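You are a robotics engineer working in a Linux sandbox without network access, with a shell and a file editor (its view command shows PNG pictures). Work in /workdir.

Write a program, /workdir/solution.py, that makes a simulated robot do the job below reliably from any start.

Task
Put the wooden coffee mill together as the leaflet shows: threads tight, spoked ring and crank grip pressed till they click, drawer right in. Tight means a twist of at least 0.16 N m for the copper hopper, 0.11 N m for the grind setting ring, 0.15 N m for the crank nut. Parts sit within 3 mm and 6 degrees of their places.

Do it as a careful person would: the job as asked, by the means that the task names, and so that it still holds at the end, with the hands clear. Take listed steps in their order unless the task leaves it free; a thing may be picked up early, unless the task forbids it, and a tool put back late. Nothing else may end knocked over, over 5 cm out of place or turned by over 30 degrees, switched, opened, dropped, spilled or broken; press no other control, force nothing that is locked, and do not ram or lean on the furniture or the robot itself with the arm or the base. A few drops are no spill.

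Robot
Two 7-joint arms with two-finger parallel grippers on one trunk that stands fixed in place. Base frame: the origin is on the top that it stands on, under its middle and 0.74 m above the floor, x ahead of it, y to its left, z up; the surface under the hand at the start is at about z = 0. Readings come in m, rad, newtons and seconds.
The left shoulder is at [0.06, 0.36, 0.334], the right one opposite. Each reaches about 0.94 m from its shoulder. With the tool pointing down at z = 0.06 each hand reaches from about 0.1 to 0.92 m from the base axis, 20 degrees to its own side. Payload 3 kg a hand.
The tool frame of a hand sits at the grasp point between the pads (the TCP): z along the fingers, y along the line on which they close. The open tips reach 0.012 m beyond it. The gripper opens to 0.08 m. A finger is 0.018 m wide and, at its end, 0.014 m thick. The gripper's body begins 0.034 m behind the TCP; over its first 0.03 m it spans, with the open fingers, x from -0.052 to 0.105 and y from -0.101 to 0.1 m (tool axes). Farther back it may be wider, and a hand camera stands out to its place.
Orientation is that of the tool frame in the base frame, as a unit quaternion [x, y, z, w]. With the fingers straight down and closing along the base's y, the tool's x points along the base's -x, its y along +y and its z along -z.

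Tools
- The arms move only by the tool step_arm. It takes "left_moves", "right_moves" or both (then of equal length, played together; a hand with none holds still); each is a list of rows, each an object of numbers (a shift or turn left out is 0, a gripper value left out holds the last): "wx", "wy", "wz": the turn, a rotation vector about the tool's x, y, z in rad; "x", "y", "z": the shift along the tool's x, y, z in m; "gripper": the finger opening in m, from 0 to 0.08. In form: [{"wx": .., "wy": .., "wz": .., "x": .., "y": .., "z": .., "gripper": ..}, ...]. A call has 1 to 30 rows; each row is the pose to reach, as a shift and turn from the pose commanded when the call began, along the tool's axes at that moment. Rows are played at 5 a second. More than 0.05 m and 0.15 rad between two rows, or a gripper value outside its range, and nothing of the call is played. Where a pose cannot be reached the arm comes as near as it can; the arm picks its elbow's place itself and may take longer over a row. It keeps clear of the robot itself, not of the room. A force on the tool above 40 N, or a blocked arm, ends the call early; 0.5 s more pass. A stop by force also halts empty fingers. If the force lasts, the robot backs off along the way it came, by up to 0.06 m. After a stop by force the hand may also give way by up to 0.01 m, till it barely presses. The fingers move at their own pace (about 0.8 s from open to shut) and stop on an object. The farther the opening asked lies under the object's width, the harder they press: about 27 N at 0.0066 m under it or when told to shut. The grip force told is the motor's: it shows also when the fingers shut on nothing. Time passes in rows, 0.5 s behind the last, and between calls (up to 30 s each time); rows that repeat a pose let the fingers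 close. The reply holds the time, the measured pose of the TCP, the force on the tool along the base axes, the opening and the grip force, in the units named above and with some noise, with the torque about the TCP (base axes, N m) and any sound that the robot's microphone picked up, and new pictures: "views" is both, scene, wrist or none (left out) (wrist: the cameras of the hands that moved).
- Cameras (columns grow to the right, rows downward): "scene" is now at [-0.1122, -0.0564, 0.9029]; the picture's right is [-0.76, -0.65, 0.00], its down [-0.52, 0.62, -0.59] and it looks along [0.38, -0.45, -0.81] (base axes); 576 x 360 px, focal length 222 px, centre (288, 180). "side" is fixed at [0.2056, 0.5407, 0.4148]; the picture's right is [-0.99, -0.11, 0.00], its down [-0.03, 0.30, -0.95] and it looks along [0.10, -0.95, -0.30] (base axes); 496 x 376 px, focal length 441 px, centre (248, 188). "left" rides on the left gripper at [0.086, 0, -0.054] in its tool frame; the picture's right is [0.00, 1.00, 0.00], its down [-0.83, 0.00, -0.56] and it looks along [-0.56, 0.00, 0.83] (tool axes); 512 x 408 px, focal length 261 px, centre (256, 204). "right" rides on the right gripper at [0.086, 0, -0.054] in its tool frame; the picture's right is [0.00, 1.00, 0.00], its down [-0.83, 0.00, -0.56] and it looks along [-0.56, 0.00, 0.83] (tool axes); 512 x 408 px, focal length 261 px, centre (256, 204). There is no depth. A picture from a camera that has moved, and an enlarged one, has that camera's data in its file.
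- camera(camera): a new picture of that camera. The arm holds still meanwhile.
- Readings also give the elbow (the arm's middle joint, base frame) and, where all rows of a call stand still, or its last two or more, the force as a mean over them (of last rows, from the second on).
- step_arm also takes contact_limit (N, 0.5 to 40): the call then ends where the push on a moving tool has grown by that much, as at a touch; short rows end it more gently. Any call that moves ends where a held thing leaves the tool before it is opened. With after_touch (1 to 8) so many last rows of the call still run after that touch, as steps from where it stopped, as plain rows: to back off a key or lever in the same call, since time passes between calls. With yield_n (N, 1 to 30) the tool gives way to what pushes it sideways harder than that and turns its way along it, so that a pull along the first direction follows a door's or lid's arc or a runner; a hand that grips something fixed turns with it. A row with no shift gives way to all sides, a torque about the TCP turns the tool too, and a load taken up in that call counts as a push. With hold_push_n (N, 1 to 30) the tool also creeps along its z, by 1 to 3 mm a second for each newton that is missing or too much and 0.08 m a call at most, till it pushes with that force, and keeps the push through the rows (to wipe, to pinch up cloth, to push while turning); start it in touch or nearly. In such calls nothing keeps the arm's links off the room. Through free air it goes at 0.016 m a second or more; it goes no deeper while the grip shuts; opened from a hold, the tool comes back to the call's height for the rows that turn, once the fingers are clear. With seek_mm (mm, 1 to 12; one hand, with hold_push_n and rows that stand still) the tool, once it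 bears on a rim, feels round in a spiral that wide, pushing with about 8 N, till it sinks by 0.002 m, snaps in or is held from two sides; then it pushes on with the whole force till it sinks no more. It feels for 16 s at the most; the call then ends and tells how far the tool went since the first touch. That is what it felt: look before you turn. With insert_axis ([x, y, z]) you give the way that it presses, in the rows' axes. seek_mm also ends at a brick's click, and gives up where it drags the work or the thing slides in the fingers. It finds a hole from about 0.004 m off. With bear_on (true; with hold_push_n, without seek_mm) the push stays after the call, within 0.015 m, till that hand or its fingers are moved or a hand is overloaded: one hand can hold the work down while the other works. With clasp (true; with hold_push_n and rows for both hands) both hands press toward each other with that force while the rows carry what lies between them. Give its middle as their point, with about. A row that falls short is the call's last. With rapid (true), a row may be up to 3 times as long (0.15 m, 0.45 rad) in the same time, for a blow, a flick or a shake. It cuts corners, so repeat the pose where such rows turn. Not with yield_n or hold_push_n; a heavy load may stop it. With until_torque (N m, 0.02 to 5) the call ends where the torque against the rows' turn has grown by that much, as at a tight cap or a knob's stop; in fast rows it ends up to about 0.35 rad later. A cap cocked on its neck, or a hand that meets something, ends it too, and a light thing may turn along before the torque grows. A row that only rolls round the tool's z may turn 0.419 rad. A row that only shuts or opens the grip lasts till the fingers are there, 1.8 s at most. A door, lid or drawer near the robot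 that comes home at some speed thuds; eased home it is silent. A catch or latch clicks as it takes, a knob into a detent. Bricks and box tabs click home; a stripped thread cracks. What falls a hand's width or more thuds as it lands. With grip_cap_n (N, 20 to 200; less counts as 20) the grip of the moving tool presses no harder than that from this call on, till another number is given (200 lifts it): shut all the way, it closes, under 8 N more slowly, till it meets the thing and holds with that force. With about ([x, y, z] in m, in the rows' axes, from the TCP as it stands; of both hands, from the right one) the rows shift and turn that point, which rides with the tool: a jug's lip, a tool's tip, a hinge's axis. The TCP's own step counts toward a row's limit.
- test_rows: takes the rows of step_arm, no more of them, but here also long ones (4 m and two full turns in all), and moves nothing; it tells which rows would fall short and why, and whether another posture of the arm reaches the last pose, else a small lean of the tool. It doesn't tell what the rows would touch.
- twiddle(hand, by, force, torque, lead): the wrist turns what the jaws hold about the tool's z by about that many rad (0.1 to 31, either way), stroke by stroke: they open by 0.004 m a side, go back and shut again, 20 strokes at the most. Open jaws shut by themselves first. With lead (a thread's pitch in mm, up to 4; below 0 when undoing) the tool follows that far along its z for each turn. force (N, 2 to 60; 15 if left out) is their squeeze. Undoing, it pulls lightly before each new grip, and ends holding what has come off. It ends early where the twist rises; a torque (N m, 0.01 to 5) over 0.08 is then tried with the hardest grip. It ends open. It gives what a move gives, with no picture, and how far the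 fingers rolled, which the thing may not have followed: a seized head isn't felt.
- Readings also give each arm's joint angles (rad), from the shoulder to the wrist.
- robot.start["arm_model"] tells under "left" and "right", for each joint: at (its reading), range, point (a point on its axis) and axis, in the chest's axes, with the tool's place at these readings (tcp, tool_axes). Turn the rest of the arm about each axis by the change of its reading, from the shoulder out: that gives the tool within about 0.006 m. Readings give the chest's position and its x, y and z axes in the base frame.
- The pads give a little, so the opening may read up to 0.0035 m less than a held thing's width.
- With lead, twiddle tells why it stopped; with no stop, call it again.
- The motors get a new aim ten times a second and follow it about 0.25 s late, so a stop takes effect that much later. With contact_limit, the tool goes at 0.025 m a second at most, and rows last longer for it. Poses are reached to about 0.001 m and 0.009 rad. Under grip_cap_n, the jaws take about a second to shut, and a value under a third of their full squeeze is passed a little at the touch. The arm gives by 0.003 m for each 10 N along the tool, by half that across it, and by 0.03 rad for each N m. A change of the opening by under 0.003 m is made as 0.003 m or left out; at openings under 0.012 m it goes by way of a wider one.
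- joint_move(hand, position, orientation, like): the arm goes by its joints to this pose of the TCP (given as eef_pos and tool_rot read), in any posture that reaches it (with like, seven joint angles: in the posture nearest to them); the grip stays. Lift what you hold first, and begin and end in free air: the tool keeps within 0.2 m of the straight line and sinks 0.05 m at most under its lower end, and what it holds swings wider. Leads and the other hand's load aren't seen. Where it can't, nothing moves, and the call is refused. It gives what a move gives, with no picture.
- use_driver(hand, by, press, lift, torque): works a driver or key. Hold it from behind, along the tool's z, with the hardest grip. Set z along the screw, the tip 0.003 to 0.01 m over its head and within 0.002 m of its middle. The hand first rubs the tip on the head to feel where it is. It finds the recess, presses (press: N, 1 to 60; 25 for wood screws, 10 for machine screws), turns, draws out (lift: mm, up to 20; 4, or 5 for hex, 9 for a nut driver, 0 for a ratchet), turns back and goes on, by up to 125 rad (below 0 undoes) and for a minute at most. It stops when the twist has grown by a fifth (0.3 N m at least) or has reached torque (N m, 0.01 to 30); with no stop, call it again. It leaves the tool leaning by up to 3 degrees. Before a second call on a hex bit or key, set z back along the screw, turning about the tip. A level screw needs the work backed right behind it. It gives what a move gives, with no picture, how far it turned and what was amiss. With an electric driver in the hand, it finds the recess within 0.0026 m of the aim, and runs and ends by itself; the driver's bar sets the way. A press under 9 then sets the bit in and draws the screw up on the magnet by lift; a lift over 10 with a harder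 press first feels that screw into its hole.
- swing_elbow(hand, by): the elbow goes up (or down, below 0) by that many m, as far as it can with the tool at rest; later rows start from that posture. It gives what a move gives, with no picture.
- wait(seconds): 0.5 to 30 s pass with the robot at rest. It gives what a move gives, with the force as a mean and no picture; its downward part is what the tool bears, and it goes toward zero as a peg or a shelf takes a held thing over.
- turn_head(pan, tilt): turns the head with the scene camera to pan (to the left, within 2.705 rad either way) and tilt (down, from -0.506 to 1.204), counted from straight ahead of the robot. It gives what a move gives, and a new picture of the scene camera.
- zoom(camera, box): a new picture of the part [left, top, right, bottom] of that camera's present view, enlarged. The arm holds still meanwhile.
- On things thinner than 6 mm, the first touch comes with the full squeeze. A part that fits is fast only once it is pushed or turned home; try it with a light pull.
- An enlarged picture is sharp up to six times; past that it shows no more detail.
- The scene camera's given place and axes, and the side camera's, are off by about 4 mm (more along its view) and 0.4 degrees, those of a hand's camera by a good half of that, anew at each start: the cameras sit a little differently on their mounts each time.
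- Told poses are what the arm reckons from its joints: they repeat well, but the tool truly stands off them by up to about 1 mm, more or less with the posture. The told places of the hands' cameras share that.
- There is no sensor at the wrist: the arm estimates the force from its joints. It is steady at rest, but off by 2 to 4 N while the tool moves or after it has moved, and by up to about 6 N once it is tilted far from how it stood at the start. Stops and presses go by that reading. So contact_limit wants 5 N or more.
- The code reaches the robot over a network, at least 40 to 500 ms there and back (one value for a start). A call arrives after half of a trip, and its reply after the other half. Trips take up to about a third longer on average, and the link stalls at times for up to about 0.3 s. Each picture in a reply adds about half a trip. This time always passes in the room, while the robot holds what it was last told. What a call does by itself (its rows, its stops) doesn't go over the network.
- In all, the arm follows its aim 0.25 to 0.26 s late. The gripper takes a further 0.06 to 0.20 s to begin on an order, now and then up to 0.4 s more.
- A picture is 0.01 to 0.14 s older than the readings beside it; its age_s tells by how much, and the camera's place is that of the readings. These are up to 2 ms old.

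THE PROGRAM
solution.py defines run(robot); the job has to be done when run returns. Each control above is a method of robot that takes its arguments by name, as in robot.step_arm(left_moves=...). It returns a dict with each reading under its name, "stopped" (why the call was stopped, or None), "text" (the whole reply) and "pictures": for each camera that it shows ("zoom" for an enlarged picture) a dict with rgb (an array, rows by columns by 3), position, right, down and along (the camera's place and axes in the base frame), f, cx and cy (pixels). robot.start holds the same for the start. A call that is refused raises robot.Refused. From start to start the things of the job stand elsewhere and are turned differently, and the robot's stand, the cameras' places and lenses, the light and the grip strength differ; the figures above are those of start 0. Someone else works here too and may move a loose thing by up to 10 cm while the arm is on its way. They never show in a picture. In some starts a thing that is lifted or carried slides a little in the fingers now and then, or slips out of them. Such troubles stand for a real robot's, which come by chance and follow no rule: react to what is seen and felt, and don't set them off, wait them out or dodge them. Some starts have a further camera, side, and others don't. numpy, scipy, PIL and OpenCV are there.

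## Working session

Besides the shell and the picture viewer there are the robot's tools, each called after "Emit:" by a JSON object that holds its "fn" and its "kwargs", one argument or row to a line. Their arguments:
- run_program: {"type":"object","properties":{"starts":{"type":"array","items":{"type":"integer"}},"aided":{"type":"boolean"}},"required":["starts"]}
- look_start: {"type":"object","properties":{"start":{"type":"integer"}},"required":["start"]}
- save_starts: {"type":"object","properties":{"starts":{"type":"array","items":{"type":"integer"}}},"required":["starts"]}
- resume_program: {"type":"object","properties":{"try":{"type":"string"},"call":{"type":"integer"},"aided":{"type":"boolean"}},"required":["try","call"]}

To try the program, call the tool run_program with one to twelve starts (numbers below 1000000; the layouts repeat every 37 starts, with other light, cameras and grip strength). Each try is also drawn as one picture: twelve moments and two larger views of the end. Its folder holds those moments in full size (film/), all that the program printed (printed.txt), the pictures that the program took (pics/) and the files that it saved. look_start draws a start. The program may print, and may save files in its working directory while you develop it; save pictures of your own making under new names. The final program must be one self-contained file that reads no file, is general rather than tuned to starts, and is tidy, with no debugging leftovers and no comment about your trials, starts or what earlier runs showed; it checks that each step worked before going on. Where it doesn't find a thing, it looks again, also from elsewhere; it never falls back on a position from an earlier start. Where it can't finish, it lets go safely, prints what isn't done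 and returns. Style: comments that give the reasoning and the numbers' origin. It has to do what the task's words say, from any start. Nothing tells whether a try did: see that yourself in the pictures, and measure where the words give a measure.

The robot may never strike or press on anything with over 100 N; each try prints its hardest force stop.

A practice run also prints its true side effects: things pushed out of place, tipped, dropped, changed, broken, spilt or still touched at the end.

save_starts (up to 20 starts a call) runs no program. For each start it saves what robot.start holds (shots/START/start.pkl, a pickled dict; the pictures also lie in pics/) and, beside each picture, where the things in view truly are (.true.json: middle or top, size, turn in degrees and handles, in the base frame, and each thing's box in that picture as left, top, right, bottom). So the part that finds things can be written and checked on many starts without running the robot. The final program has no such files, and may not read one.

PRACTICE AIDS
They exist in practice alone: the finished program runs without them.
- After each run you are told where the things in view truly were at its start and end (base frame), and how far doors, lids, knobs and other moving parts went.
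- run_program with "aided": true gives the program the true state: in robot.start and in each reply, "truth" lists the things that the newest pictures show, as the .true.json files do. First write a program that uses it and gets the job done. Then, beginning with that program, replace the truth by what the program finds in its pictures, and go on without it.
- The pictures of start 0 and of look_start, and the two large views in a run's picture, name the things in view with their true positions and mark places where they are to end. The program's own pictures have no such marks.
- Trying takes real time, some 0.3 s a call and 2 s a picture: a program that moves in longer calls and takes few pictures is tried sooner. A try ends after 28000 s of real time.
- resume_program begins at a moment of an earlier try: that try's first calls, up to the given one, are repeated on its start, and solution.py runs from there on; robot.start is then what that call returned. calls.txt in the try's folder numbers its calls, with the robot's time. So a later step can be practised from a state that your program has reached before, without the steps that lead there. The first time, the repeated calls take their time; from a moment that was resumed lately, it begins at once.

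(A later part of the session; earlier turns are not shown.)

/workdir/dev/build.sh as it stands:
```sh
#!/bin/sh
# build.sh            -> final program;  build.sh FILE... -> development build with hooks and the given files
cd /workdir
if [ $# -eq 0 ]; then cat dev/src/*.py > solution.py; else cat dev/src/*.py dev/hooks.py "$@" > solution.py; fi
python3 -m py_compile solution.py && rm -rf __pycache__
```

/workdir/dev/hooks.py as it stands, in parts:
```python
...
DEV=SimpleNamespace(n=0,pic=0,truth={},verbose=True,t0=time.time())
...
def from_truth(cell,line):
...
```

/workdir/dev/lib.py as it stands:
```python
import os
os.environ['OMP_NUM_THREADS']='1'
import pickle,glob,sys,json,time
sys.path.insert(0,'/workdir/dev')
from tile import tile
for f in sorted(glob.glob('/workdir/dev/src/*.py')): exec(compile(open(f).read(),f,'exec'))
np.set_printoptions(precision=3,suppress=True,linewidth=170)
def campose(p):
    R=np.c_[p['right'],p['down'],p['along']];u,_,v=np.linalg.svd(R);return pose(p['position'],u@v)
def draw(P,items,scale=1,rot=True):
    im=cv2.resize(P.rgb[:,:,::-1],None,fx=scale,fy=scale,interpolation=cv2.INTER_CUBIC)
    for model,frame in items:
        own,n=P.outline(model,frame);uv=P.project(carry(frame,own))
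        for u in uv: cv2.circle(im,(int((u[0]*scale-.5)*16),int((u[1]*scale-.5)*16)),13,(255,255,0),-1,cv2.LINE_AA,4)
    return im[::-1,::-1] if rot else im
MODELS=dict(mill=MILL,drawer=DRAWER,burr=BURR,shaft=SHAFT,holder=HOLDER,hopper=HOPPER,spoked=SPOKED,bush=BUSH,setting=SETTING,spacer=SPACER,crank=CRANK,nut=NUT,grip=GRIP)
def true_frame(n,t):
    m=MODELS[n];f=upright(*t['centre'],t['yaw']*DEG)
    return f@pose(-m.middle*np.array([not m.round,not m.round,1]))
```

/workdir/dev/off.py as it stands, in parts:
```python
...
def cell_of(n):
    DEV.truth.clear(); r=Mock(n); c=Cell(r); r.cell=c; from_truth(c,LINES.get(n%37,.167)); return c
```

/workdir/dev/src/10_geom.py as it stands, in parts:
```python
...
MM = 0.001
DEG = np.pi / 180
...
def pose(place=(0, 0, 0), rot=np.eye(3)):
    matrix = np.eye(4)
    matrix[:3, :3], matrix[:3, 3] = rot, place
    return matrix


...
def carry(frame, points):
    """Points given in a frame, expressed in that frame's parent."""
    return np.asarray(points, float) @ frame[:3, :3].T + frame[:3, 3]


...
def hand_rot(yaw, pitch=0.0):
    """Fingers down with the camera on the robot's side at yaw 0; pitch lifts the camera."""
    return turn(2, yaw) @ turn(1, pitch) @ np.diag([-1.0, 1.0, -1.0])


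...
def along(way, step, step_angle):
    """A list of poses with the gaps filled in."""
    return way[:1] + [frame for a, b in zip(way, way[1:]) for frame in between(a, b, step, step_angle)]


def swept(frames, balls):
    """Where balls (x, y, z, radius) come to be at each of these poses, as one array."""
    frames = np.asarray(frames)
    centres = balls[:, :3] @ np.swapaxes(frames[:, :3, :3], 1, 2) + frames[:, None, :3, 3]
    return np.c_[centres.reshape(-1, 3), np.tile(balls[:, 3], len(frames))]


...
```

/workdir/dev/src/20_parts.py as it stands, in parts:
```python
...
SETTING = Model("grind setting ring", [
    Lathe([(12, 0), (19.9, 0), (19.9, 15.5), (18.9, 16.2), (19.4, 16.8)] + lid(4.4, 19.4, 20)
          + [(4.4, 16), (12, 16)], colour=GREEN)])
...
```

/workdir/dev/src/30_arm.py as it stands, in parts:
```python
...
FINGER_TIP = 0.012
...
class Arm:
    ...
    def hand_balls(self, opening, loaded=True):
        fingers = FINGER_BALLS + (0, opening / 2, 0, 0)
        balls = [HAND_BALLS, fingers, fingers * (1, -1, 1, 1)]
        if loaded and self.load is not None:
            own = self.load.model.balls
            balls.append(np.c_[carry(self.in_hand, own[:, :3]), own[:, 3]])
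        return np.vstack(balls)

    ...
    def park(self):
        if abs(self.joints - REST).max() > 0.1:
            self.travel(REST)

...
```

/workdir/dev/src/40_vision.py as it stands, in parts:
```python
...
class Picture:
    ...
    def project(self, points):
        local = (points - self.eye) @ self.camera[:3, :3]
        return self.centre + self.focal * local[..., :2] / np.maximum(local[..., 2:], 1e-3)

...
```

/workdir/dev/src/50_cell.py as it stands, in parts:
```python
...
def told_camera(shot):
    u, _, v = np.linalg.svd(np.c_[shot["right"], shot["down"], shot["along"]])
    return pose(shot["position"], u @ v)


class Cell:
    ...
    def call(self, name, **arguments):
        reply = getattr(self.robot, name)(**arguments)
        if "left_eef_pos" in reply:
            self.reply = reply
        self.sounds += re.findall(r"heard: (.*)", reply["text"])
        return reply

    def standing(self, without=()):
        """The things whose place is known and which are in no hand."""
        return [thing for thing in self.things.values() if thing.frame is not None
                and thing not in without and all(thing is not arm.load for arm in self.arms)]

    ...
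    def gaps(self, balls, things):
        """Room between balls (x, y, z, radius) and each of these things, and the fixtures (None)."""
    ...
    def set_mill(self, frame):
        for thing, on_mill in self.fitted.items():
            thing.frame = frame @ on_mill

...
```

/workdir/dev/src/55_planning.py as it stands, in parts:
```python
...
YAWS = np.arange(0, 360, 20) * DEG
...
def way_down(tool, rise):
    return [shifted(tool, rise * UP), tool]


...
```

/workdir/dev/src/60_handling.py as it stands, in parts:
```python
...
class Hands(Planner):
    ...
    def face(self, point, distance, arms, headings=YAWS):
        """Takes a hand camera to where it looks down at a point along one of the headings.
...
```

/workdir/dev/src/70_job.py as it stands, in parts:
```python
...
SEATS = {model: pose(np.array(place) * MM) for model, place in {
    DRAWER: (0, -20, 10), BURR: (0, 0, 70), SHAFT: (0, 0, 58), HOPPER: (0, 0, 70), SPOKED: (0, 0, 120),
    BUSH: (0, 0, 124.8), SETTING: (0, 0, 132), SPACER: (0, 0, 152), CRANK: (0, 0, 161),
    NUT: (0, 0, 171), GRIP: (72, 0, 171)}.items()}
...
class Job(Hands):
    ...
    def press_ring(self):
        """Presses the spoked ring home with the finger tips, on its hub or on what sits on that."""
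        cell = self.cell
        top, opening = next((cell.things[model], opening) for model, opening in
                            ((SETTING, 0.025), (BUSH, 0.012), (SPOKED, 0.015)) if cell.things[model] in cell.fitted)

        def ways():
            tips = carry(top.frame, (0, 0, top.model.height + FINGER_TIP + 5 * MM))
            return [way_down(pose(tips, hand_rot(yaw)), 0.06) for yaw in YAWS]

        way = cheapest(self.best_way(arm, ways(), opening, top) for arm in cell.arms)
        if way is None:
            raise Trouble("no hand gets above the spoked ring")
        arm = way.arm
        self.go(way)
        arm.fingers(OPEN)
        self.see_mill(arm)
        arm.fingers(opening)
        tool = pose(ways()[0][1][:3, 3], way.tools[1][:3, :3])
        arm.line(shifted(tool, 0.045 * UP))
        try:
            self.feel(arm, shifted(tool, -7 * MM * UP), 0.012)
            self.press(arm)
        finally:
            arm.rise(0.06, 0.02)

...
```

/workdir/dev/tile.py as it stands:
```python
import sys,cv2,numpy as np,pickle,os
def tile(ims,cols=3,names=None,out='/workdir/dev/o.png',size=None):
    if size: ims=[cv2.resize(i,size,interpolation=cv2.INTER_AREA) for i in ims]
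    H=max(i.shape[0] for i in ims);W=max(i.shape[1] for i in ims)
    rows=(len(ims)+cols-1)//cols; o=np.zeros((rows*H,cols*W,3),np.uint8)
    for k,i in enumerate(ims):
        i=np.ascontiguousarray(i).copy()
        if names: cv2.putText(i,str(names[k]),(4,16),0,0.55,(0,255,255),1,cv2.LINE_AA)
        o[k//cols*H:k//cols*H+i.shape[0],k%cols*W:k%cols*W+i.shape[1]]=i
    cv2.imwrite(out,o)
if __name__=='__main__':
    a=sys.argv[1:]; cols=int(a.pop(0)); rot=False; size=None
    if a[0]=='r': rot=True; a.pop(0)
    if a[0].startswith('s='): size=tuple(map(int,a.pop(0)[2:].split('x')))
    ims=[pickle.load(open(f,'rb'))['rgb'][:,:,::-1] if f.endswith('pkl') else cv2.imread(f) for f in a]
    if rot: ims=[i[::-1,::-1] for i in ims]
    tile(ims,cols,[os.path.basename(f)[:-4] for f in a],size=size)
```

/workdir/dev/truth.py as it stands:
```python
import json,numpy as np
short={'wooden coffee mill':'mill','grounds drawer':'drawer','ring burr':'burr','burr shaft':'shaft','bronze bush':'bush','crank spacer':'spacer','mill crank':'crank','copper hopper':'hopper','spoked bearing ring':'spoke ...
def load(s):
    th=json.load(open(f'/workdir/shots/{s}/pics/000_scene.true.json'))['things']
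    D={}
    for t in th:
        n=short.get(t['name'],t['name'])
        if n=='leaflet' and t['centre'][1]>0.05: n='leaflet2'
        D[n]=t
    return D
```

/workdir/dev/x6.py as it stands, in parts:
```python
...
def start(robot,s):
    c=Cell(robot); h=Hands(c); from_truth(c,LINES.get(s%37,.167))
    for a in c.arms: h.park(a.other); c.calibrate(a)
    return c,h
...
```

```bash
cd /workdir; cat > dev/t.py <<'E'
from off import *
c=cell_of(3); j=Job(c)
for m in SEATS:
    c.fitted[c.things[m]]=SEATS[m]
c.set_mill(c.mill.frame)
top=c.things[SETTING]
for op in (.025,.028,.031,.034):
  for yaw in YAWS[::2]:
    tips = carry(top.frame, (0, 0, top.model.height + FINGER_TIP + 5 * MM))
    way=way_down(pose(tips, hand_rot(yaw)), 0.06)
    b=swept(along(way,.015,.2),c.right.hand_balls(op))
    g=c.gaps(b,c.standing([top]))
    print(op,round(yaw/DEG),{str(k):round(v*1e3,1) for k,v in g.items() if v<.006})
E
cd dev; python3 t.py
```

```text
0.025 0 {'crank spacer': np.float64(3.3), 'crank': np.float64(-6.8), 'crank nut': np.float64(0.8), 'crank grip': np.float64(-5.9)}
0.025 40 {'crank spacer': np.float64(3.3), 'crank': np.float64(-5.6), 'crank nut': np.float64(0.8)}
0.025 80 {'crank spacer': np.float64(3.3), 'crank': np.float64(2.9), 'crank nut': np.float64(0.8)}
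0.025 120 {'crank spacer': np.float64(3.3), 'crank': np.float64(-0.9), 'crank nut': np.float64(0.8)}
0.025 160 {'crank spacer': np.float64(3.3), 'crank': np.float64(-6.8), 'crank nut': np.float64(0.8), 'crank grip': np.float64(-3.2)}
0.025 200 {'crank spacer': np.float64(3.3), 'crank': np.float64(-6.8), 'crank nut': np.float64(0.8), 'crank grip': np.float64(-1.8)}
0.025 240 {'crank spacer': np.float64(3.3), 'crank': np.float64(-0.4), 'crank nut': np.float64(0.8)}
0.025 280 {'crank spacer': np.float64(3.3), 'crank': np.float64(2.7), 'crank nut': np.float64(0.8)}
0.025 320 {'crank spacer': np.float64(3.3), 'crank': np.float64(-6.2), 'crank nut': np.float64(0.8)}
0.028 0 {'crank spacer': np.float64(4.8), 'crank': np.float64(-6.8), 'crank nut': np.float64(2.3), 'crank grip': np.float64(-5.9)}
0.028 40 {'crank spacer': np.float64(4.8), 'crank': np.float64(-4.7), 'crank nut': np.float64(2.3)}
0.028 80 {'crank spacer': np.float64(4.8), 'crank': np.float64(4.4), 'crank nut': np.float64(2.3)}
0.028 120 {'crank spacer': np.float64(4.8), 'crank': np.float64(0.4), 'crank nut': np.float64(2.3)}
0.028 160 {'crank spacer': np.float64(4.8), 'crank': np.float64(-6.8), 'crank nut': np.float64(2.3), 'crank grip': np.float64(-3.2)}
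0.028 200 {'crank spacer': np.float64(4.8), 'crank': np.float64(-6.8), 'crank nut': np.float64(2.3), 'crank grip': np.float64(-1.8)}
0.028 240 {'crank spacer': np.float64(4.8), 'crank': np.float64(0.9), 'crank nut': np.float64(2.3)}
0.028 280 {'crank spacer': np.float64(4.8), 'crank': np.float64(4.1), 'crank nut': np.float64(2.3)}
0.028 320 {'crank spacer': np.float64(4.8), 'crank': np.float64(-5.3), 'crank nut': np.float64(2.3)}
0.031 0 {'crank': np.float64(-6.8), 'crank nut': np.float64(3.8), 'crank grip': np.float64(-5.9)}
0.031 40 {'crank': np.float64(-3.7), 'crank nut': np.float64(3.8)}
0.031 80 {'crank': np.float64(5.9), 'crank nut': np.float64(3.8)}
0.031 120 {'crank': np.float64(1.7), 'crank nut': np.float64(3.8)}
0.031 160 {'crank': np.float64(-6.8), 'crank nut': np.float64(3.8), 'crank grip': np.float64(-3.2)}
0.031 200 {'crank': np.float64(-6.8), 'crank nut': np.float64(3.8), 'crank grip': np.float64(-1.8)}
0.031 240 {'crank': np.float64(2.2), 'crank nut': np.float64(3.8)}
0.031 280 {'crank': np.float64(5.6), 'crank nut': np.float64(3.8)}
0.031 320 {'crank': np.float64(-4.4), 'crank nut': np.float64(3.8)}
0.034 0 {'crank': np.float64(-6.8), 'crank nut': np.float64(5.3), 'crank grip': np.float64(-5.9)}
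0.034 40 {'crank': np.float64(-2.7), 'crank nut': np.float64(5.3)}
0.034 80 {'crank nut': np.float64(5.3)}
0.034 120 {'crank': np.float64(3.0), 'crank nut': np.float64(5.3)}
0.034 160 {'crank': np.float64(-6.8), 'crank nut': np.float64(5.3), 'crank grip': np.float64(-3.2)}
0.034 200 {'crank': np.float64(-6.8), 'crank nut': np.float64(5.3), 'crank grip': np.float64(-1.8)}
0.034 240 {'crank': np.float64(3.5), 'crank nut': np.float64(5.3)}
0.034 280 {'crank nut': np.float64(5.3)}
0.034 320 {'crank': np.float64(-3.4), 'crank nut': np.float64(5.3)}
```

View /workdir/start0/pics/000_scene.png

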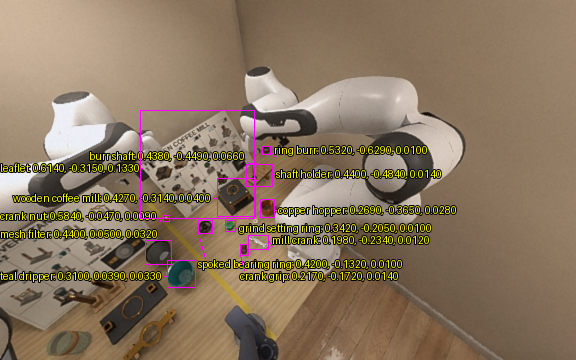

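```bash
cd /workdir; sed -i 's/((SETTING, 0.025), (BUSH, 0.012)/((SETTING, 0.031), (BUSH, 0.012)/' dev/src/70_job.py
cat > dev/x11.py <<'E'
def keep(c,name,shot):
    d={k:shot[k] for k in('rgb','position','right','down','along','f','cx','cy')}
    d['reply']={k:v for k,v in c.reply.items() if k.startswith(('left_','right_'))}
    pickle.dump(d,open(name+'.pkl','wb'))
def run(robot):
    DEV.verbose=False
    c=Cell(robot); j=Job(c)
    r=c.call('turn_head',pan=0,tilt=1.1); keep(c,'first',r['pictures']['scene'])
    T={t['name']:t for t in robot.start['truth']+r['truth']}
    L=T['mesh filter']['centre'][1]-.083; from_truth(c,L)
    for a in c.arms: a.park()
    r=c.call('camera',camera='scene'); s=r['pictures']['scene']; keep(c,'whole',s); T.update({t['name']:t for t in r['truth']})
    P=Picture(s,told_camera(s))
    uv=P.project(np.array([(x,y,z) for x in(.03,.66) for y in(L-.71,L+.25) for z in(0,)]+[(.7,L-.3,.28)]))
    lo,hi=np.maximum(uv.min(0),0).astype(int),np.minimum(uv.max(0),P.size)
    for i,u in enumerate(np.arange(lo[0],hi[0],96)):
        for k,v in enumerate(np.arange(lo[1],hi[1],60)):
            r=c.call('zoom',camera='scene',box=[int(u),int(v),int(u+96),int(v+60)]); keep(c,f'tile{k}{i}',r['pictures']['zoom'])
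    for k,(p,arms) in enumerate([((.15,-.52,0),[c.right]),((.3,-.3,0),[c.right]),((.35,-.05,0),[c.left])]):
        try: a=j.face(np.array(p),.3,arms)
        except Trouble as e: a=None
        if a: r=c.call('camera',camera=a.side); keep(c,f'hand{k}{a.side}',r['pictures'][a.side]); T.update({t['name']:t for t in r['truth']})
    pickle.dump(T,open('truth.pkl','wb'))
    print('.'*1400)
E
dev/build.sh dev/x11.py
```

```text
(no output)
```

Emit:
{"fn": "run_program", "kwargs": {
  "starts": [0,1,5,11,13,16,20,22,23,24,26,36],
  "aided": true
}}

```text
start 0: the program ran to its end; ended at 31 s after 30 calls; force stops 0; side effects: none; picture: runs/033_start0/film.png
truly, at the start (base frame, m): wooden coffee mill middle [0.427, -0.314, 0.04], turned -98.0 degrees; grounds drawer middle [0.175, -0.478, 0.022], turned -62.0 degrees; ring burr middle [0.532, -0.629, 0.01], turned -7.0 degrees; burr shaft middle [0.438, -0.449, 0.066], turned -88.0 degrees; bronze bush middle [0.4, -0.494, 0.009], turned 92.0 degrees; crank spacer middle [0.272, -0.29, 0.004], turned -151.0 degrees; mill crank middle [0.198, -0.234, 0.012], turned -168.0 degrees; copper hopper middle [0.269, -0.365, 0.028], turned -86.0 degrees; spoked bearing ring middle [0.42, -0.132, 0.01], turned -140.0 degrees; grind setting ring middle [0.342, -0.205, 0.01], turned -88.0 degrees; crank nut middle [0.584, -0.047, 0.009], turned 166.0 degrees; crank grip middle [0.217, -0.172, 0.014], turned -129.0 degrees; shaft holder middle [0.44, -0.484, 0.014], turned -88.0 degrees; leaflet middle [0.614, -0.315, 0.133], turned -90.0 degrees; mesh filter middle [0.44, 0.05, 0.032], turned -90.0 degrees; teal dripper middle [0.31, 0.039, 0.033], turned -90.0 degrees
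truly, at the end (base frame, m): wooden coffee mill middle [0.427, -0.314, 0.04], turned -98.0 degrees; grounds drawer middle [0.175, -0.478, 0.022], turned -62.0 degrees; ring burr middle [0.532, -0.629, 0.01], turned -7.0 degrees; burr shaft middle [0.438, -0.449, 0.066], turned -88.0 degrees; crank spacer middle [0.272, -0.29, 0.004], turned -151.0 degrees; mill crank middle [0.198, -0.234, 0.012], turned -168.0 degrees; copper hopper middle [0.269, -0.365, 0.028], turned -86.0 degrees; spoked bearing ring middle [0.42, -0.132, 0.01], turned -140.0 degrees; grind setting ring middle [0.342, -0.205, 0.01], turned -88.0 degrees; crank nut middle [0.584, -0.047, 0.009], turned 166.0 degrees; crank grip middle [0.217, -0.172, 0.014], turned -129.0 degrees; teal dripper middle [0.31, 0.039, 0.033], turned -90.0 degrees; mesh filter middle [0.44, 0.05, 0.032], turned -90.0 degrees; brass bridge middle [0.242, 0.215, 0.018], turned -90.0 degrees; bridge rest middle [0.242, 0.215, 0.007], turned -90.0 degrees; iron stand base middle [0.36, 0.215, 0.019], turned -90.0 degrees
...............................................................................................................................................................................................................................................................................................................................................................................................................................................................................................................................................................................................................................................................................................................................................................................................................................................................................................................................................................................................................................................................................................................................................................................................................................................................................................................................................................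.........................................................................................

start 1: the program ran to its end; ended at 45 s after 29 calls; force stops 0; side effects: none; picture: runs/033_start1/film.png
truly, at the start (base frame, m): wooden coffee mill middle [0.411, -0.108, 0.04], turned -89.0 degrees; grounds drawer middle [0.213, -0.389, 0.022], turned 155.0 degrees; ring burr middle [0.165, 0.09, 0.01], turned 79.0 degrees; burr shaft middle [0.42, -0.283, 0.066], turned -81.0 degrees; bronze bush middle [0.311, -0.271, 0.012], turned -23.0 degrees; crank spacer middle [0.358, 0.145, 0.004], turned -128.0 degrees; mill crank middle [0.253, -0.072, 0.012], turned 67.0 degrees; copper hopper middle [0.267, -0.172, 0.028], turned 11.0 degrees; spoked bearing ring middle [0.552, 0.115, 0.01], turned -7.0 degrees; grind setting ring middle [0.389, 0.06, 0.01], turned 7.0 degrees; crank nut middle [0.399, -0.006, 0.009], turned -137.0 degrees; crank grip middle [0.301, 0.032, 0.014], turned 40.0 degrees; shaft holder middle [0.425, -0.318, 0.014], turned -81.0 degrees; leaflet middle [0.61, -0.173, 0.133], turned -85.0 degrees; mesh filter middle [0.44, 0.25, 0.032], turned -90.0 degrees; leaflet middle [0.624, 0.435, 0.133], turned -90.0 degrees
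truly, at the end (base frame, m): wooden coffee mill middle [0.411, -0.108, 0.04], turned -89.0 degrees; grounds drawer middle [0.213, -0.389, 0.022], turned 155.0 degrees; ring burr middle [0.165, 0.09, 0.01], turned 79.0 degrees; burr shaft middle [0.42, -0.283, 0.066], turned -81.0 degrees; bronze bush middle [0.311, -0.271, 0.012], turned -23.0 degrees; crank spacer middle [0.358, 0.145, 0.004], turned -128.0 degrees; mill crank middle [0.253, -0.072, 0.012], turned 67.0 degrees; copper hopper middle [0.267, -0.172, 0.028], turned 11.0 degrees; spoked bearing ring middle [0.552, 0.115, 0.01], turned -7.0 degrees; grind setting ring middle [0.389, 0.06, 0.01], turned 7.0 degrees; crank nut middle [0.399, -0.006, 0.009], turned -137.0 degrees; crank grip middle [0.301, 0.032, 0.014], turned 40.0 degrees; teal dripper middle [0.31, 0.239, 0.033], turned -90.0 degrees; shaft holder middle [0.425, -0.318, 0.014], turned -81.0 degrees; leaflet middle [0.61, -0.173, 0.133], turned -85.0 degrees; mesh filter middle [0.44, 0.25, 0.032], turned -90.0 degrees
..................................................................................................................................................................................................................................................................................................................................................................................................................................................................................................................................................................................................................................................................................................................................................................................................................................................................................................................................................................................................................................................................................................................................................................................................................................................................................................................................................................................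......................................................................

start 5: the program crashed; ended at 12 s after 18 calls; force stops 0; side effects: none; picture: runs/033_start5/film.png
truly, at the start (base frame, m): wooden coffee mill middle [0.43, -0.422, 0.04], turned -81.0 degrees; grounds drawer middle [0.197, -0.573, 0.022], turned -70.0 degrees; ring burr middle [0.158, -0.451, 0.01], turned 66.0 degrees; burr shaft middle [0.365, -0.546, 0.066], turned -81.0 degrees; bronze bush middle [0.333, -0.607, 0.012], turned 2.0 degrees; crank spacer middle [0.27, -0.198, 0.004], turned 86.0 degrees; mill crank middle [0.22, -0.3, 0.012], turned 121.0 degrees; copper hopper middle [0.445, -0.247, 0.028], turned -96.0 degrees; spoked bearing ring middle [0.454, -0.161, 0.01], turned 22.0 degrees; grind setting ring middle [0.334, -0.253, 0.01], turned 102.0 degrees; crank nut middle [0.456, -0.55, 0.009], turned -44.0 degrees; crank grip middle [0.223, -0.133, 0.014], turned 118.0 degrees; mesh filter middle [0.44, -0.05, 0.032], turned -90.0 degrees; shaft holder middle [0.37, -0.58, 0.014], turned -81.0 degrees; walnut post middle [0.475, 0.13, 0.074], turned -90.0 degrees; leaflet middle [0.624, -0.42, 0.133], turned -90.0 degrees
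truly, at the end (base frame, m): wooden coffee mill middle [0.43, -0.422, 0.04], turned -81.0 degrees; grounds drawer middle [0.197, -0.573, 0.022], turned -70.0 degrees; ring burr middle [0.158, -0.451, 0.01], turned 66.0 degrees; burr shaft middle [0.365, -0.546, 0.066], turned -81.0 degrees; bronze bush middle [0.333, -0.607, 0.012], turned 2.0 degrees; crank spacer middle [0.27, -0.198, 0.004], turned 86.0 degrees; mill crank middle [0.22, -0.3, 0.012], turned 121.0 degrees; copper hopper middle [0.445, -0.247, 0.028], turned -96.0 degrees; spoked bearing ring middle [0.454, -0.161, 0.01], turned 22.0 degrees; grind setting ring middle [0.334, -0.253, 0.01], turned 102.0 degrees; crank nut middle [0.456, -0.55, 0.009], turned -44.0 degrees; crank grip middle [0.223, -0.133, 0.014], turned 118.0 degrees
Traceback (most recent call last):
  File "solution.py", line 2104, in run
    r=c.call('zoom',camera='scene',box=[int(u),int(v),int(u+96),int(v+60)]); keep(c,f'tile{k}{i}',r['pictures']['zoom'])
  File "solution.py", line 1998, in call
    try: r=_call(self,name,**kw)
           ~~~~~^^^^^^^^^^^^^^^^
  File "solution.py", line 1014, in call
    reply = getattr(self.robot, name)(**arguments)
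Refused: 632 is not a number from 0 to 576

start 11: the program crashed; ended at 10 s after 18 calls; force stops 0; side effects: none; picture: runs/033_start11/film.png
truly, at the start (base frame, m): wooden coffee mill middle [0.429, -0.322, 0.04], turned -91.0 degrees; grounds drawer middle [0.195, -0.543, 0.022], turned -151.0 degrees; ring burr middle [0.244, -0.287, 0.01], turned 20.0 degrees; burr shaft middle [0.36, -0.481, 0.066], turned -73.0 degrees; bronze bush middle [0.475, -0.54, 0.009], turned -109.0 degrees; crank spacer middle [0.269, -0.393, 0.004], turned 178.0 degrees; mill crank middle [0.188, -0.169, 0.012], turned 116.0 degrees; copper hopper middle [0.434, -0.186, 0.028], turned -148.0 degrees; spoked bearing ring middle [0.441, -0.074, 0.01], turned 140.0 degrees; grind setting ring middle [0.318, -0.286, 0.01], turned -87.0 degrees; crank nut middle [0.324, -0.107, 0.009], turned 81.0 degrees; crank grip middle [0.29, -0.052, 0.014], turned -63.0 degrees; mesh filter middle [0.44, 0.05, 0.032], turned -90.0 degrees; shaft holder middle [0.37, -0.514, 0.014], turned -73.0 degrees; leaflet middle [0.621, -0.336, 0.133], turned -89.0 degrees; leaflet middle [0.624, 0.235, 0.133], turned -90.0 degrees
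truly, at the end (base frame, m): wooden coffee mill middle [0.429, -0.322, 0.04], turned -91.0 degrees; grounds drawer middle [0.195, -0.543, 0.022], turned -151.0 degrees; ring burr middle [0.244, -0.287, 0.01], turned 20.0 degrees; burr shaft middle [0.36, -0.481, 0.066], turned -73.0 degrees; bronze bush middle [0.475, -0.54, 0.009], turned -109.0 degrees; crank spacer middle [0.269, -0.393, 0.004], turned 178.0 degrees; mill crank middle [0.188, -0.169, 0.012], turned 116.0 degrees; copper hopper middle [0.434, -0.186, 0.028], turned -148.0 degrees; spoked bearing ring middle [0.441, -0.074, 0.01], turned 140.0 degrees; grind setting ring middle [0.318, -0.286, 0.01], turned -87.0 degrees; crank nut middle [0.324, -0.107, 0.009], turned 81.0 degrees; crank grip middle [0.29, -0.052, 0.014], turned -63.0 degrees
Traceback (most recent call last):
  File "solution.py", line 2104, in run
    r=c.call('zoom',camera='scene',box=[int(u),int(v),int(u+96),int(v+60)]); keep(c,f'tile{k}{i}',r['pictures']['zoom'])
  File "solution.py", line 1998, in call
    try: r=_call(self,name,**kw)
           ~~~~~^^^^^^^^^^^^^^^^
  File "solution.py", line 1014, in call
    reply = getattr(self.robot, name)(**arguments)
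Refused: 598 is not a number from 0 to 576

start 13: the program crashed; ended at 2 s after 1 calls; force stops 0; side effects: none; picture: runs/033_start13/film.png
truly, at the start (base frame, m): wooden coffee mill middle [0.427, -0.416, 0.04], turned -87.0 degrees; grounds drawer middle [0.096, -0.571, 0.022], turned 110.0 degrees; ring burr middle [0.226, -0.571, 0.01], turned 165.0 degrees; burr shaft middle [0.461, -0.542, 0.066], turned -118.0 degrees; bronze bush middle [0.207, -0.479, 0.012], turned 120.0 degrees; crank spacer middle [0.299, -0.505, 0.004], turned -154.0 degrees; mill crank middle [0.305, -0.301, 0.012], turned 69.0 degrees; copper hopper middle [0.216, -0.325, 0.028], turned 118.0 degrees; spoked bearing ring middle [0.41, -0.169, 0.01], turned -174.0 degrees; grind setting ring middle [0.409, -0.295, 0.01], turned -147.0 degrees; crank nut middle [0.13, -0.445, 0.009], turned 68.0 degrees; crank grip middle [0.214, -0.174, 0.014], turned 85.0 degrees; mesh filter middle [0.44, -0.05, 0.032], turned -90.0 degrees; walnut post middle [0.475, 0.13, 0.074], turned -90.0 degrees; leaflet middle [0.624, 0.135, 0.133], turned -90.0 degrees; teal dripper middle [0.31, -0.061, 0.033], turned -90.0 degrees
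truly, at the end (base frame, m): wooden coffee mill middle [0.427, -0.416, 0.04], turned -87.0 degrees; grounds drawer middle [0.096, -0.571, 0.022], turned 110.0 degrees; ring burr middle [0.226, -0.571, 0.01], turned 165.0 degrees; burr shaft middle [0.461, -0.542, 0.066], turned -118.0 degrees; bronze bush middle [0.207, -0.479, 0.012], turned 120.0 degrees; crank spacer middle [0.299, -0.505, 0.004], turned -154.0 degrees; mill crank middle [0.305, -0.301, 0.012], turned 69.0 degrees; copper hopper middle [0.216, -0.325, 0.028], turned 118.0 degrees; spoked bearing ring middle [0.41, -0.169, 0.01], turned -174.0 degrees; grind setting ring middle [0.409, -0.295, 0.01], turned -147.0 degrees; crank nut middle [0.13, -0.445, 0.009], turned 68.0 degrees; crank grip middle [0.214, -0.174, 0.014], turned 85.0 degrees; mesh filter middle [0.44, -0.05, 0.032], turned -90.0 degrees; walnut post middle [0.475, 0.13, 0.074], turned -90.0 degrees; leaflet middle [0.624, 0.135, 0.133], turned -90.0 degrees; teal dripper middle [0.31, -0.061, 0.033], turned -90.0 degrees
Traceback (most recent call last):
  File "solution.py", line 2096, in run
    L=T['mesh filter']['centre'][1]-.083; from_truth(c,L)
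                                          ~~~~~~~~~~^^^^^
  File "solution.py", line 2058, in from_truth
    t=DEV.truth['leaflet']
      ~~~~~~~~~^^^^^^^^^^^
KeyError: 'leaflet'

start 16: the program ran to its end; ended at 33 s after 29 calls; force stops 0; side effects: none; picture: runs/033_start16/film.png
truly, at the start (base frame, m): wooden coffee mill middle [0.436, -0.118, 0.04], turned -93.0 degrees; grounds drawer middle [0.295, -0.351, 0.022], turned 116.0 degrees; ring burr middle [0.261, -0.201, 0.01], turned -17.0 degrees; burr shaft middle [0.474, -0.247, 0.066], turned -107.0 degrees; bronze bush middle [0.497, -0.314, 0.009], turned -107.0 degrees; crank spacer middle [0.492, 0.077, 0.004], turned -108.0 degrees; mill crank middle [0.193, -0.102, 0.012], turned 96.0 degrees; copper hopper middle [0.459, 0.007, 0.028], turned -159.0 degrees; spoked bearing ring middle [0.363, 0.007, 0.01], turned 101.0 degrees; grind setting ring middle [0.261, -0.129, 0.01], turned 65.0 degrees; crank nut middle [0.344, -0.235, 0.009], turned -125.0 degrees; crank grip middle [0.279, 0.164, 0.014], turned 73.0 degrees; leaflet middle [0.624, -0.12, 0.133], turned -90.0 degrees; shaft holder middle [0.464, -0.281, 0.014], turned -107.0 degrees; mesh filter middle [0.44, 0.25, 0.032], turned -90.0 degrees; teal dripper middle [0.31, 0.239, 0.033], turned -90.0 degrees
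truly, at the end (base frame, m): wooden coffee mill middle [0.436, -0.118, 0.04], turned -93.0 degrees; grounds drawer middle [0.295, -0.351, 0.022], turned 116.0 degrees; ring burr middle [0.261, -0.201, 0.01], turned -17.0 degrees; burr shaft middle [0.474, -0.247, 0.066], turned -107.0 degrees; bronze bush middle [0.497, -0.314, 0.009], turned -107.0 degrees; crank spacer middle [0.492, 0.077, 0.004], turned -108.0 degrees; mill crank middle [0.193, -0.102, 0.012], turned 96.0 degrees; copper hopper middle [0.459, 0.007, 0.028], turned -159.0 degrees; spoked bearing ring middle [0.363, 0.007, 0.01], turned 101.0 degrees; grind setting ring middle [0.261, -0.129, 0.01], turned 65.0 degrees; crank nut middle [0.344, -0.235, 0.009], turned -125.0 degrees; crank grip middle [0.279, 0.164, 0.014], turned 73.0 degrees; teal dripper middle [0.31, 0.239, 0.033], turned -90.0 degrees; shaft holder middle [0.464, -0.281, 0.014], turned -107.0 degrees; leaflet middle [0.624, -0.12, 0.133], turned -90.0 degrees; mesh filter middle [0.44, 0.25, 0.032], turned -90.0 degrees
......................................................................................................................................................................................................................................................................................................................................................................................................................................................................................................................................................................................................................................................................................................................................................................................................................................................................................................................................................................................................................................................................................................................................................................................................................................................................................................................................................................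..................................................................................

start 20: the program ran to its end; ended at 31 s after 30 calls; force stops 0; side effects: none; picture: runs/033_start20/film.png
truly, at the start (base frame, m): wooden coffee mill middle [0.403, -0.216, 0.04], turned -5.0 degrees; grounds drawer middle [0.229, -0.491, 0.022], turned -15.0 degrees; ring burr middle [0.079, -0.143, 0.01], turned 104.0 degrees; burr shaft middle [0.368, -0.364, 0.066], turned -98.0 degrees; bronze bush middle [0.479, -0.479, 0.012], turned 177.0 degrees; crank spacer middle [0.412, -0.052, 0.004], turned 179.0 degrees; mill crank middle [0.234, -0.08, 0.012], turned -26.0 degrees; copper hopper middle [0.24, -0.201, 0.028], turned -40.0 degrees; spoked bearing ring middle [0.484, 0.051, 0.01], turned 128.0 degrees; grind setting ring middle [0.354, -0.087, 0.01], turned -109.0 degrees; crank nut middle [0.408, 0.02, 0.009], turned -129.0 degrees; crank grip middle [0.248, -0.012, 0.014], turned -81.0 degrees; shaft holder middle [0.363, -0.399, 0.014], turned -98.0 degrees; mesh filter middle [0.44, 0.15, 0.032], turned -90.0 degrees; leaflet middle [0.624, -0.22, 0.133], turned -90.0 degrees; teal dripper middle [0.31, 0.139, 0.033], turned -90.0 degrees
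truly, at the end (base frame, m): wooden coffee mill middle [0.403, -0.216, 0.04], turned -5.0 degrees; grounds drawer middle [0.229, -0.491, 0.022], turned -15.0 degrees; ring burr middle [0.079, -0.143, 0.01], turned 104.0 degrees; burr shaft middle [0.368, -0.364, 0.066], turned -98.0 degrees; bronze bush middle [0.479, -0.479, 0.012], turned 177.0 degrees; crank spacer middle [0.412, -0.052, 0.004], turned 179.0 degrees; mill crank middle [0.234, -0.08, 0.012], turned -26.0 degrees; copper hopper middle [0.24, -0.201, 0.028], turned -40.0 degrees; spoked bearing ring middle [0.484, 0.051, 0.01], turned 128.0 degrees; grind setting ring middle [0.354, -0.087, 0.01], turned -109.0 degrees; crank nut middle [0.408, 0.02, 0.009], turned -129.0 degrees; crank grip middle [0.248, -0.012, 0.014], turned -81.0 degrees; teal dripper middle [0.31, 0.139, 0.033], turned -90.0 degrees; mesh filter middle [0.44, 0.15, 0.032], turned -90.0 degrees; leaflet middle [0.624, -0.22, 0.133], turned -90.0 degrees; shaft holder middle [0.363, -0.399, 0.014], turned -98.0 degrees
.........................................................................................................................................................................................................................................................................................................................................................................................................................................................................................................................................................................................................................................................................................................................................................................................................................................................................................................................................................................................................................................................................................................................................................................................................................................................................................................................................................................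...............................................................................

start 22: the program ran to its end; ended at 28 s after 30 calls; force stops 0; side effects: none; picture: runs/033_start22/film.png
truly, at the start (base frame, m): wooden coffee mill middle [0.433, -0.108, 0.04], turned -176.0 degrees; grounds drawer middle [0.23, -0.233, 0.022], turned 46.0 degrees; ring burr middle [0.344, -0.285, 0.01], turned -87.0 degrees; burr shaft middle [0.463, -0.285, 0.066], turned -101.0 degrees; bronze bush middle [0.274, -0.132, 0.012], turned 144.0 degrees; crank spacer middle [0.333, 0.063, 0.004], turned -87.0 degrees; mill crank middle [0.184, -0.043, 0.012], turned -148.0 degrees; copper hopper middle [0.402, 0.025, 0.028], turned 168.0 degrees; spoked bearing ring middle [0.429, 0.132, 0.01], turned 95.0 degrees; grind setting ring middle [0.276, -0.054, 0.01], turned -159.0 degrees; crank nut middle [0.259, 0.142, 0.009], turned 57.0 degrees; crank grip middle [0.243, 0.023, 0.014], turned -124.0 degrees; leaflet middle [0.624, -0.12, 0.133], turned -90.0 degrees; shaft holder middle [0.457, -0.32, 0.014], turned -101.0 degrees; mesh filter middle [0.44, 0.25, 0.032], turned -90.0 degrees
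truly, at the end (base frame, m): wooden coffee mill middle [0.433, -0.108, 0.04], turned -176.0 degrees; grounds drawer middle [0.23, -0.233, 0.022], turned 46.0 degrees; ring burr middle [0.344, -0.285, 0.01], turned -87.0 degrees; burr shaft middle [0.463, -0.285, 0.066], turned -101.0 degrees; bronze bush middle [0.274, -0.132, 0.012], turned 144.0 degrees; crank spacer middle [0.333, 0.063, 0.004], turned -87.0 degrees; mill crank middle [0.184, -0.043, 0.012], turned -148.0 degrees; copper hopper middle [0.402, 0.025, 0.028], turned 168.0 degrees; spoked bearing ring middle [0.429, 0.132, 0.01], turned 95.0 degrees; grind setting ring middle [0.276, -0.054, 0.01], turned -159.0 degrees; crank nut middle [0.259, 0.142, 0.009], turned 57.0 degrees; crank grip middle [0.243, 0.023, 0.014], turned -124.0 degrees; teal dripper middle [0.31, 0.239, 0.033], turned -90.0 degrees; leaflet middle [0.624, -0.12, 0.133], turned -90.0 degrees; shaft holder middle [0.457, -0.32, 0.014], turned -101.0 degrees; mesh filter middle [0.44, 0.25, 0.032], turned -90.0 degrees
.........................................................................................................................................................................................................................................................................................................................................................................................................................................................................................................................................................................................................................................................................................................................................................................................................................................................................................................................................................................................................................................................................................................................................................................................................................................................................................................................................................................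...............................................................................

start 23: the program ran to its end; ended at 34 s after 25 calls; force stops 0; side effects: none; picture: runs/033_start23/film.png
truly, at the start (base frame, m): wooden coffee mill middle [0.421, -0.184, 0.04], turned -95.0 degrees; grounds drawer middle [0.251, -0.477, 0.022], turned 101.0 degrees; ring burr middle [0.249, -0.176, 0.01], turned 129.0 degrees; burr shaft middle [0.435, -0.319, 0.066], turned -103.0 degrees; bronze bush middle [0.237, -0.355, 0.012], turned -176.0 degrees; crank spacer middle [0.221, -0.081, 0.004], turned 78.0 degrees; mill crank middle [0.104, -0.094, 0.012], turned -180.0 degrees; copper hopper middle [0.457, -0.051, 0.028], turned -101.0 degrees; spoked bearing ring middle [0.389, 0.081, 0.01], turned -145.0 degrees; grind setting ring middle [0.285, -0.037, 0.01], turned -89.0 degrees; crank nut middle [0.207, 0.159, 0.009], turned -77.0 degrees; crank grip middle [0.203, 0.051, 0.014], turned 79.0 degrees; leaflet middle [0.618, -0.136, 0.133], turned -90.0 degrees; shaft holder middle [0.427, -0.353, 0.014], turned -103.0 degrees; mesh filter middle [0.44, 0.2, 0.032], turned -90.0 degrees
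truly, at the end (base frame, m): wooden coffee mill middle [0.421, -0.184, 0.04], turned -95.0 degrees; grounds drawer middle [0.251, -0.477, 0.022], turned 101.0 degrees; ring burr middle [0.249, -0.176, 0.01], turned 129.0 degrees; burr shaft middle [0.435, -0.319, 0.066], turned -103.0 degrees; bronze bush middle [0.237, -0.355, 0.012], turned -176.0 degrees; crank spacer middle [0.221, -0.081, 0.004], turned 78.0 degrees; mill crank middle [0.104, -0.094, 0.012], turned -180.0 degrees; copper hopper middle [0.457, -0.051, 0.028], turned -101.0 degrees; spoked bearing ring middle [0.389, 0.081, 0.01], turned -145.0 degrees; grind setting ring middle [0.285, -0.037, 0.01], turned -89.0 degrees; crank nut middle [0.207, 0.159, 0.009], turned -77.0 degrees; crank grip middle [0.203, 0.051, 0.014], turned 79.0 degrees; teal dripper middle [0.31, 0.189, 0.033], turned -90.0 degrees; mesh filter middle [0.44, 0.2, 0.032], turned -90.0 degrees; leaflet middle [0.618, -0.136, 0.133], turned -90.0 degrees; shaft holder middle [0.427, -0.353, 0.014], turned -103.0 degrees
....................................................................................................................................................................................................................................................................................................................................................................................................................................................................................................................................................................................................................................................................................................................................................................................................................................................................................................................................................................................................................................................................................................................................................................................................................................................................................................................................................................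....................................................................................

start 24: the program ran to its end; ended at 38 s after 30 calls; force stops 0; side effects: none; picture: runs/033_start24/film.png
truly, at the start (base frame, m): wooden coffee mill middle [0.408, -0.133, 0.04], turned -89.0 degrees; grounds drawer middle [0.359, -0.439, 0.022], turned 71.0 degrees; ring burr middle [0.186, -0.191, 0.01], turned -43.0 degrees; burr shaft middle [0.437, -0.256, 0.066], turned -99.0 degrees; bronze bush middle [0.336, -0.262, 0.012], turned -137.0 degrees; crank spacer middle [0.352, -0.284, 0.004], turned 89.0 degrees; mill crank middle [0.177, -0.123, 0.012], turned -14.0 degrees; copper hopper middle [0.246, -0.03, 0.028], turned 104.0 degrees; spoked bearing ring middle [0.37, 0.124, 0.01], turned -90.0 degrees; grind setting ring middle [0.403, -0.02, 0.01], turned 113.0 degrees; crank nut middle [0.213, 0.114, 0.009], turned -134.0 degrees; crank grip middle [0.288, 0.066, 0.014], turned -67.0 degrees; leaflet middle [0.605, -0.146, 0.133], turned -92.0 degrees; shaft holder middle [0.431, -0.291, 0.014], turned -99.0 degrees; mesh filter middle [0.44, 0.25, 0.032], turned -90.0 degrees; leaflet middle [0.624, 0.435, 0.133], turned -90.0 degrees
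truly, at the end (base frame, m): wooden coffee mill middle [0.408, -0.133, 0.04], turned -89.0 degrees; grounds drawer middle [0.359, -0.439, 0.022], turned 71.0 degrees; ring burr middle [0.186, -0.191, 0.01], turned -43.0 degrees; burr shaft middle [0.437, -0.256, 0.066], turned -99.0 degrees; bronze bush middle [0.336, -0.262, 0.012], turned -137.0 degrees; crank spacer middle [0.352, -0.284, 0.004], turned 89.0 degrees; mill crank middle [0.177, -0.123, 0.012], turned -14.0 degrees; copper hopper middle [0.246, -0.03, 0.028], turned 104.0 degrees; spoked bearing ring middle [0.37, 0.124, 0.01], turned -90.0 degrees; grind setting ring middle [0.403, -0.02, 0.01], turned 113.0 degrees; crank nut middle [0.213, 0.114, 0.009], turned -134.0 degrees; crank grip middle [0.288, 0.066, 0.014], turned -67.0 degrees; teal dripper middle [0.31, 0.239, 0.033], turned -90.0 degrees; shaft holder middle [0.431, -0.291, 0.014], turned -99.0 degrees; leaflet middle [0.605, -0.146, 0.133], turned -92.0 degrees; mesh filter middle [0.44, 0.25, 0.032], turned -90.0 degrees
..........................................................................................................................................................................................................................................................................................................................................................................................................................................................................................................................................................................................................................................................................................................................................................................................................................................................................................................................................................................................................................................................................................................................................................................................................................................................................................................................................................................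..............................................................................

start 26: the program ran to its end; ended at 27 s after 29 calls; force stops 0; side effects: none; picture: runs/033_start26/film.png
truly, at the start (base frame, m): wooden coffee mill middle [0.355, -0.112, 0.04], turned -20.0 degrees; grounds drawer middle [0.161, -0.177, 0.022], turned -7.0 degrees; ring burr middle [0.265, -0.333, 0.01], turned -166.0 degrees; burr shaft middle [0.355, -0.285, 0.066], turned -93.0 degrees; bronze bush middle [0.281, -0.255, 0.012], turned -94.0 degrees; crank spacer middle [0.424, -0.001, 0.004], turned 1.0 degrees; mill crank middle [0.079, 0.083, 0.012], turned 155.0 degrees; copper hopper middle [0.306, 0.111, 0.028], turned 107.0 degrees; spoked bearing ring middle [0.445, 0.154, 0.01], turned -168.0 degrees; grind setting ring middle [0.342, 0.027, 0.01], turned -50.0 degrees; crank nut middle [0.212, -0.057, 0.009], turned -10.0 degrees; crank grip middle [0.158, 0.15, 0.014], turned -67.0 degrees; mesh filter middle [0.39, 0.25, 0.032], turned -90.0 degrees; leaflet middle [0.564, -0.154, 0.133], turned -94.0 degrees; shaft holder middle [0.353, -0.32, 0.014], turned -93.0 degrees; leaflet middle [0.574, 0.435, 0.133], turned -90.0 degrees
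truly, at the end (base frame, m): wooden coffee mill middle [0.355, -0.112, 0.04], turned -20.0 degrees; grounds drawer middle [0.161, -0.177, 0.022], turned -7.0 degrees; ring burr middle [0.265, -0.333, 0.01], turned -166.0 degrees; burr shaft middle [0.355, -0.285, 0.066], turned -93.0 degrees; bronze bush middle [0.281, -0.255, 0.012], turned -94.0 degrees; crank spacer middle [0.424, -0.001, 0.004], turned 1.0 degrees; mill crank middle [0.079, 0.083, 0.012], turned 155.0 degrees; copper hopper middle [0.306, 0.111, 0.028], turned 107.0 degrees; spoked bearing ring middle [0.445, 0.154, 0.01], turned -168.0 degrees; grind setting ring middle [0.342, 0.027, 0.01], turned -50.0 degrees; crank nut middle [0.212, -0.057, 0.009], turned -10.0 degrees; crank grip middle [0.158, 0.15, 0.014], turned -67.0 degrees; leaflet middle [0.564, -0.154, 0.133], turned -94.0 degrees; teal dripper middle [0.26, 0.239, 0.033], turned -90.0 degrees; shaft holder middle [0.353, -0.32, 0.014], turned -93.0 degrees; mesh filter middle [0.39, 0.25, 0.032], turned -90.0 degrees
............................................................................................................................................................................................................................................................................................................................................................................................................................................................................................................................................................................................................................................................................................................................................................................................................................................................................................................................................................................................................................................................................................................................................................................................................................................................................................................................................................................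............................................................................

start 36: the program ran to its end; ended at 29 s after 25 calls; force stops 0; side effects: none; picture: runs/033_start36/film.png
truly, at the start (base frame, m): wooden coffee mill middle [0.362, -0.13, 0.04], turned 173.0 degrees; grounds drawer middle [0.253, -0.399, 0.022], turned 29.0 degrees; ring burr middle [0.181, -0.073, 0.01], turned -17.0 degrees; burr shaft middle [0.457, -0.277, 0.066], turned -115.0 degrees; bronze bush middle [0.253, -0.113, 0.012], turned 176.0 degrees; crank spacer middle [0.179, 0.023, 0.004], turned -99.0 degrees; mill crank middle [0.293, 0.069, 0.012], turned -4.0 degrees; copper hopper middle [0.165, -0.216, 0.028], turned -14.0 degrees; spoked bearing ring middle [0.496, 0.134, 0.01], turned -79.0 degrees; grind setting ring middle [0.325, -0.009, 0.01], turned -92.0 degrees; crank nut middle [0.431, 0.04, 0.009], turned -131.0 degrees; crank grip middle [0.146, 0.088, 0.014], turned 78.0 degrees; shaft holder middle [0.442, -0.309, 0.014], turned -115.0 degrees; leaflet middle [0.613, -0.146, 0.133], turned -92.0 degrees; mesh filter middle [0.44, 0.25, 0.032], turned -90.0 degrees
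truly, at the end (base frame, m): wooden coffee mill middle [0.362, -0.13, 0.04], turned 173.0 degrees; grounds drawer middle [0.253, -0.399, 0.022], turned 29.0 degrees; ring burr middle [0.181, -0.073, 0.01], turned -17.0 degrees; burr shaft middle [0.457, -0.277, 0.066], turned -115.0 degrees; bronze bush middle [0.253, -0.113, 0.012], turned 176.0 degrees; crank spacer middle [0.179, 0.023, 0.004], turned -99.0 degrees; mill crank middle [0.293, 0.069, 0.012], turned -4.0 degrees; copper hopper middle [0.165, -0.216, 0.028], turned -14.0 degrees; spoked bearing ring middle [0.496, 0.134, 0.01], turned -79.0 degrees; grind setting ring middle [0.325, -0.009, 0.01], turned -92.0 degrees; crank nut middle [0.431, 0.04, 0.009], turned -131.0 degrees; crank grip middle [0.146, 0.088, 0.014], turned 78.0 degrees; teal dripper middle [0.31, 0.239, 0.033], turned -90.0 degrees; shaft holder middle [0.442, -0.309, 0.014], turned -115.0 degrees; leaflet middle [0.613, -0.146, 0.133], turned -92.0 degrees; mesh filter middle [0.44, 0.25, 0.032], turned -90.0 degrees
...........................................................................................................................................................................................................................................................................................................................................................................................................................................................................................................................................................................................................................................................................................................................................................................................................................................................................................................................................................................................................................................................................................................................................................................................................................................................................................................................................................................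.............................................................................
```

```bash
cd /workdir; ls runs/033_start0 runs/033_start5; cat > dev/sv.py <<'E'
from lib import *
import truth as TR
def shot(run,name): return pickle.load(open(glob.glob(f'/workdir/runs/{run}/{name}*.pkl')[0],'rb'))
def mosaic(run):
    fs=sorted(glob.glob(f'/workdir/runs/{run}/tile*.pkl')); T=[pickle.load(open(f,'rb')) for f in fs]
    cx,cy=T[0]['cx'],T[0]['cy']; H,W=T[0]['rgb'].shape[:2]
    off=[(int(round(cx-t['cx'])),int(round(cy-t['cy']))) for t in T]
    im=np.zeros((max(o[1] for o in off)+H,max(o[0] for o in off)+W,3),np.uint8)
    for t,(u,v) in zip(T,off): im[v:v+H,u:u+W]=t['rgb']
    return dict(T[0],rgb=im)
if __name__=='__main__':
    s=mosaic('033_start0'); print(s['rgb'].shape,s['f'],s['position']); cv2.imwrite('/workdir/dev/o.png',s['rgb'][:,:,::-1])
    tile([shot(f'033_start{n}',k)['rgb'][:,:,::-1] for n in (0,26,13) for k in('first','whole') if (n,k)!=(13,'whole')],2,out='/workdir/dev/o2.png')
E
cd dev; python3 sv.py
```

```text
runs/033_start0:
calls.txt
film
film.png
first.pkl
hand0right.pkl
hand1right.pkl
hand2left.pkl
pics
printed.txt
solution.py
tile00.pkl
tile01.pkl
tile02.pkl
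tile10.pkl
tile11.pkl
tile12.pkl
tile20.pkl
tile21.pkl
tile22.pkl
tile30.pkl
tile31.pkl
tile32.pkl
truth.pkl
whole.pkl

runs/033_start5:
calls.txt
film
film.png
first.pkl
pics
printed.txt
solution.py
tile00.pkl
tile01.pkl
tile02.pkl
tile10.pkl
tile11.pkl
tile12.pkl
tile20.pkl
tile21.pkl
tile22.pkl
tile30.pkl
tile31.pkl
tile32.pkl
whole.pkl
(1440, 1728, 3) 1334.7 [-0.096 -0.     0.892]
```

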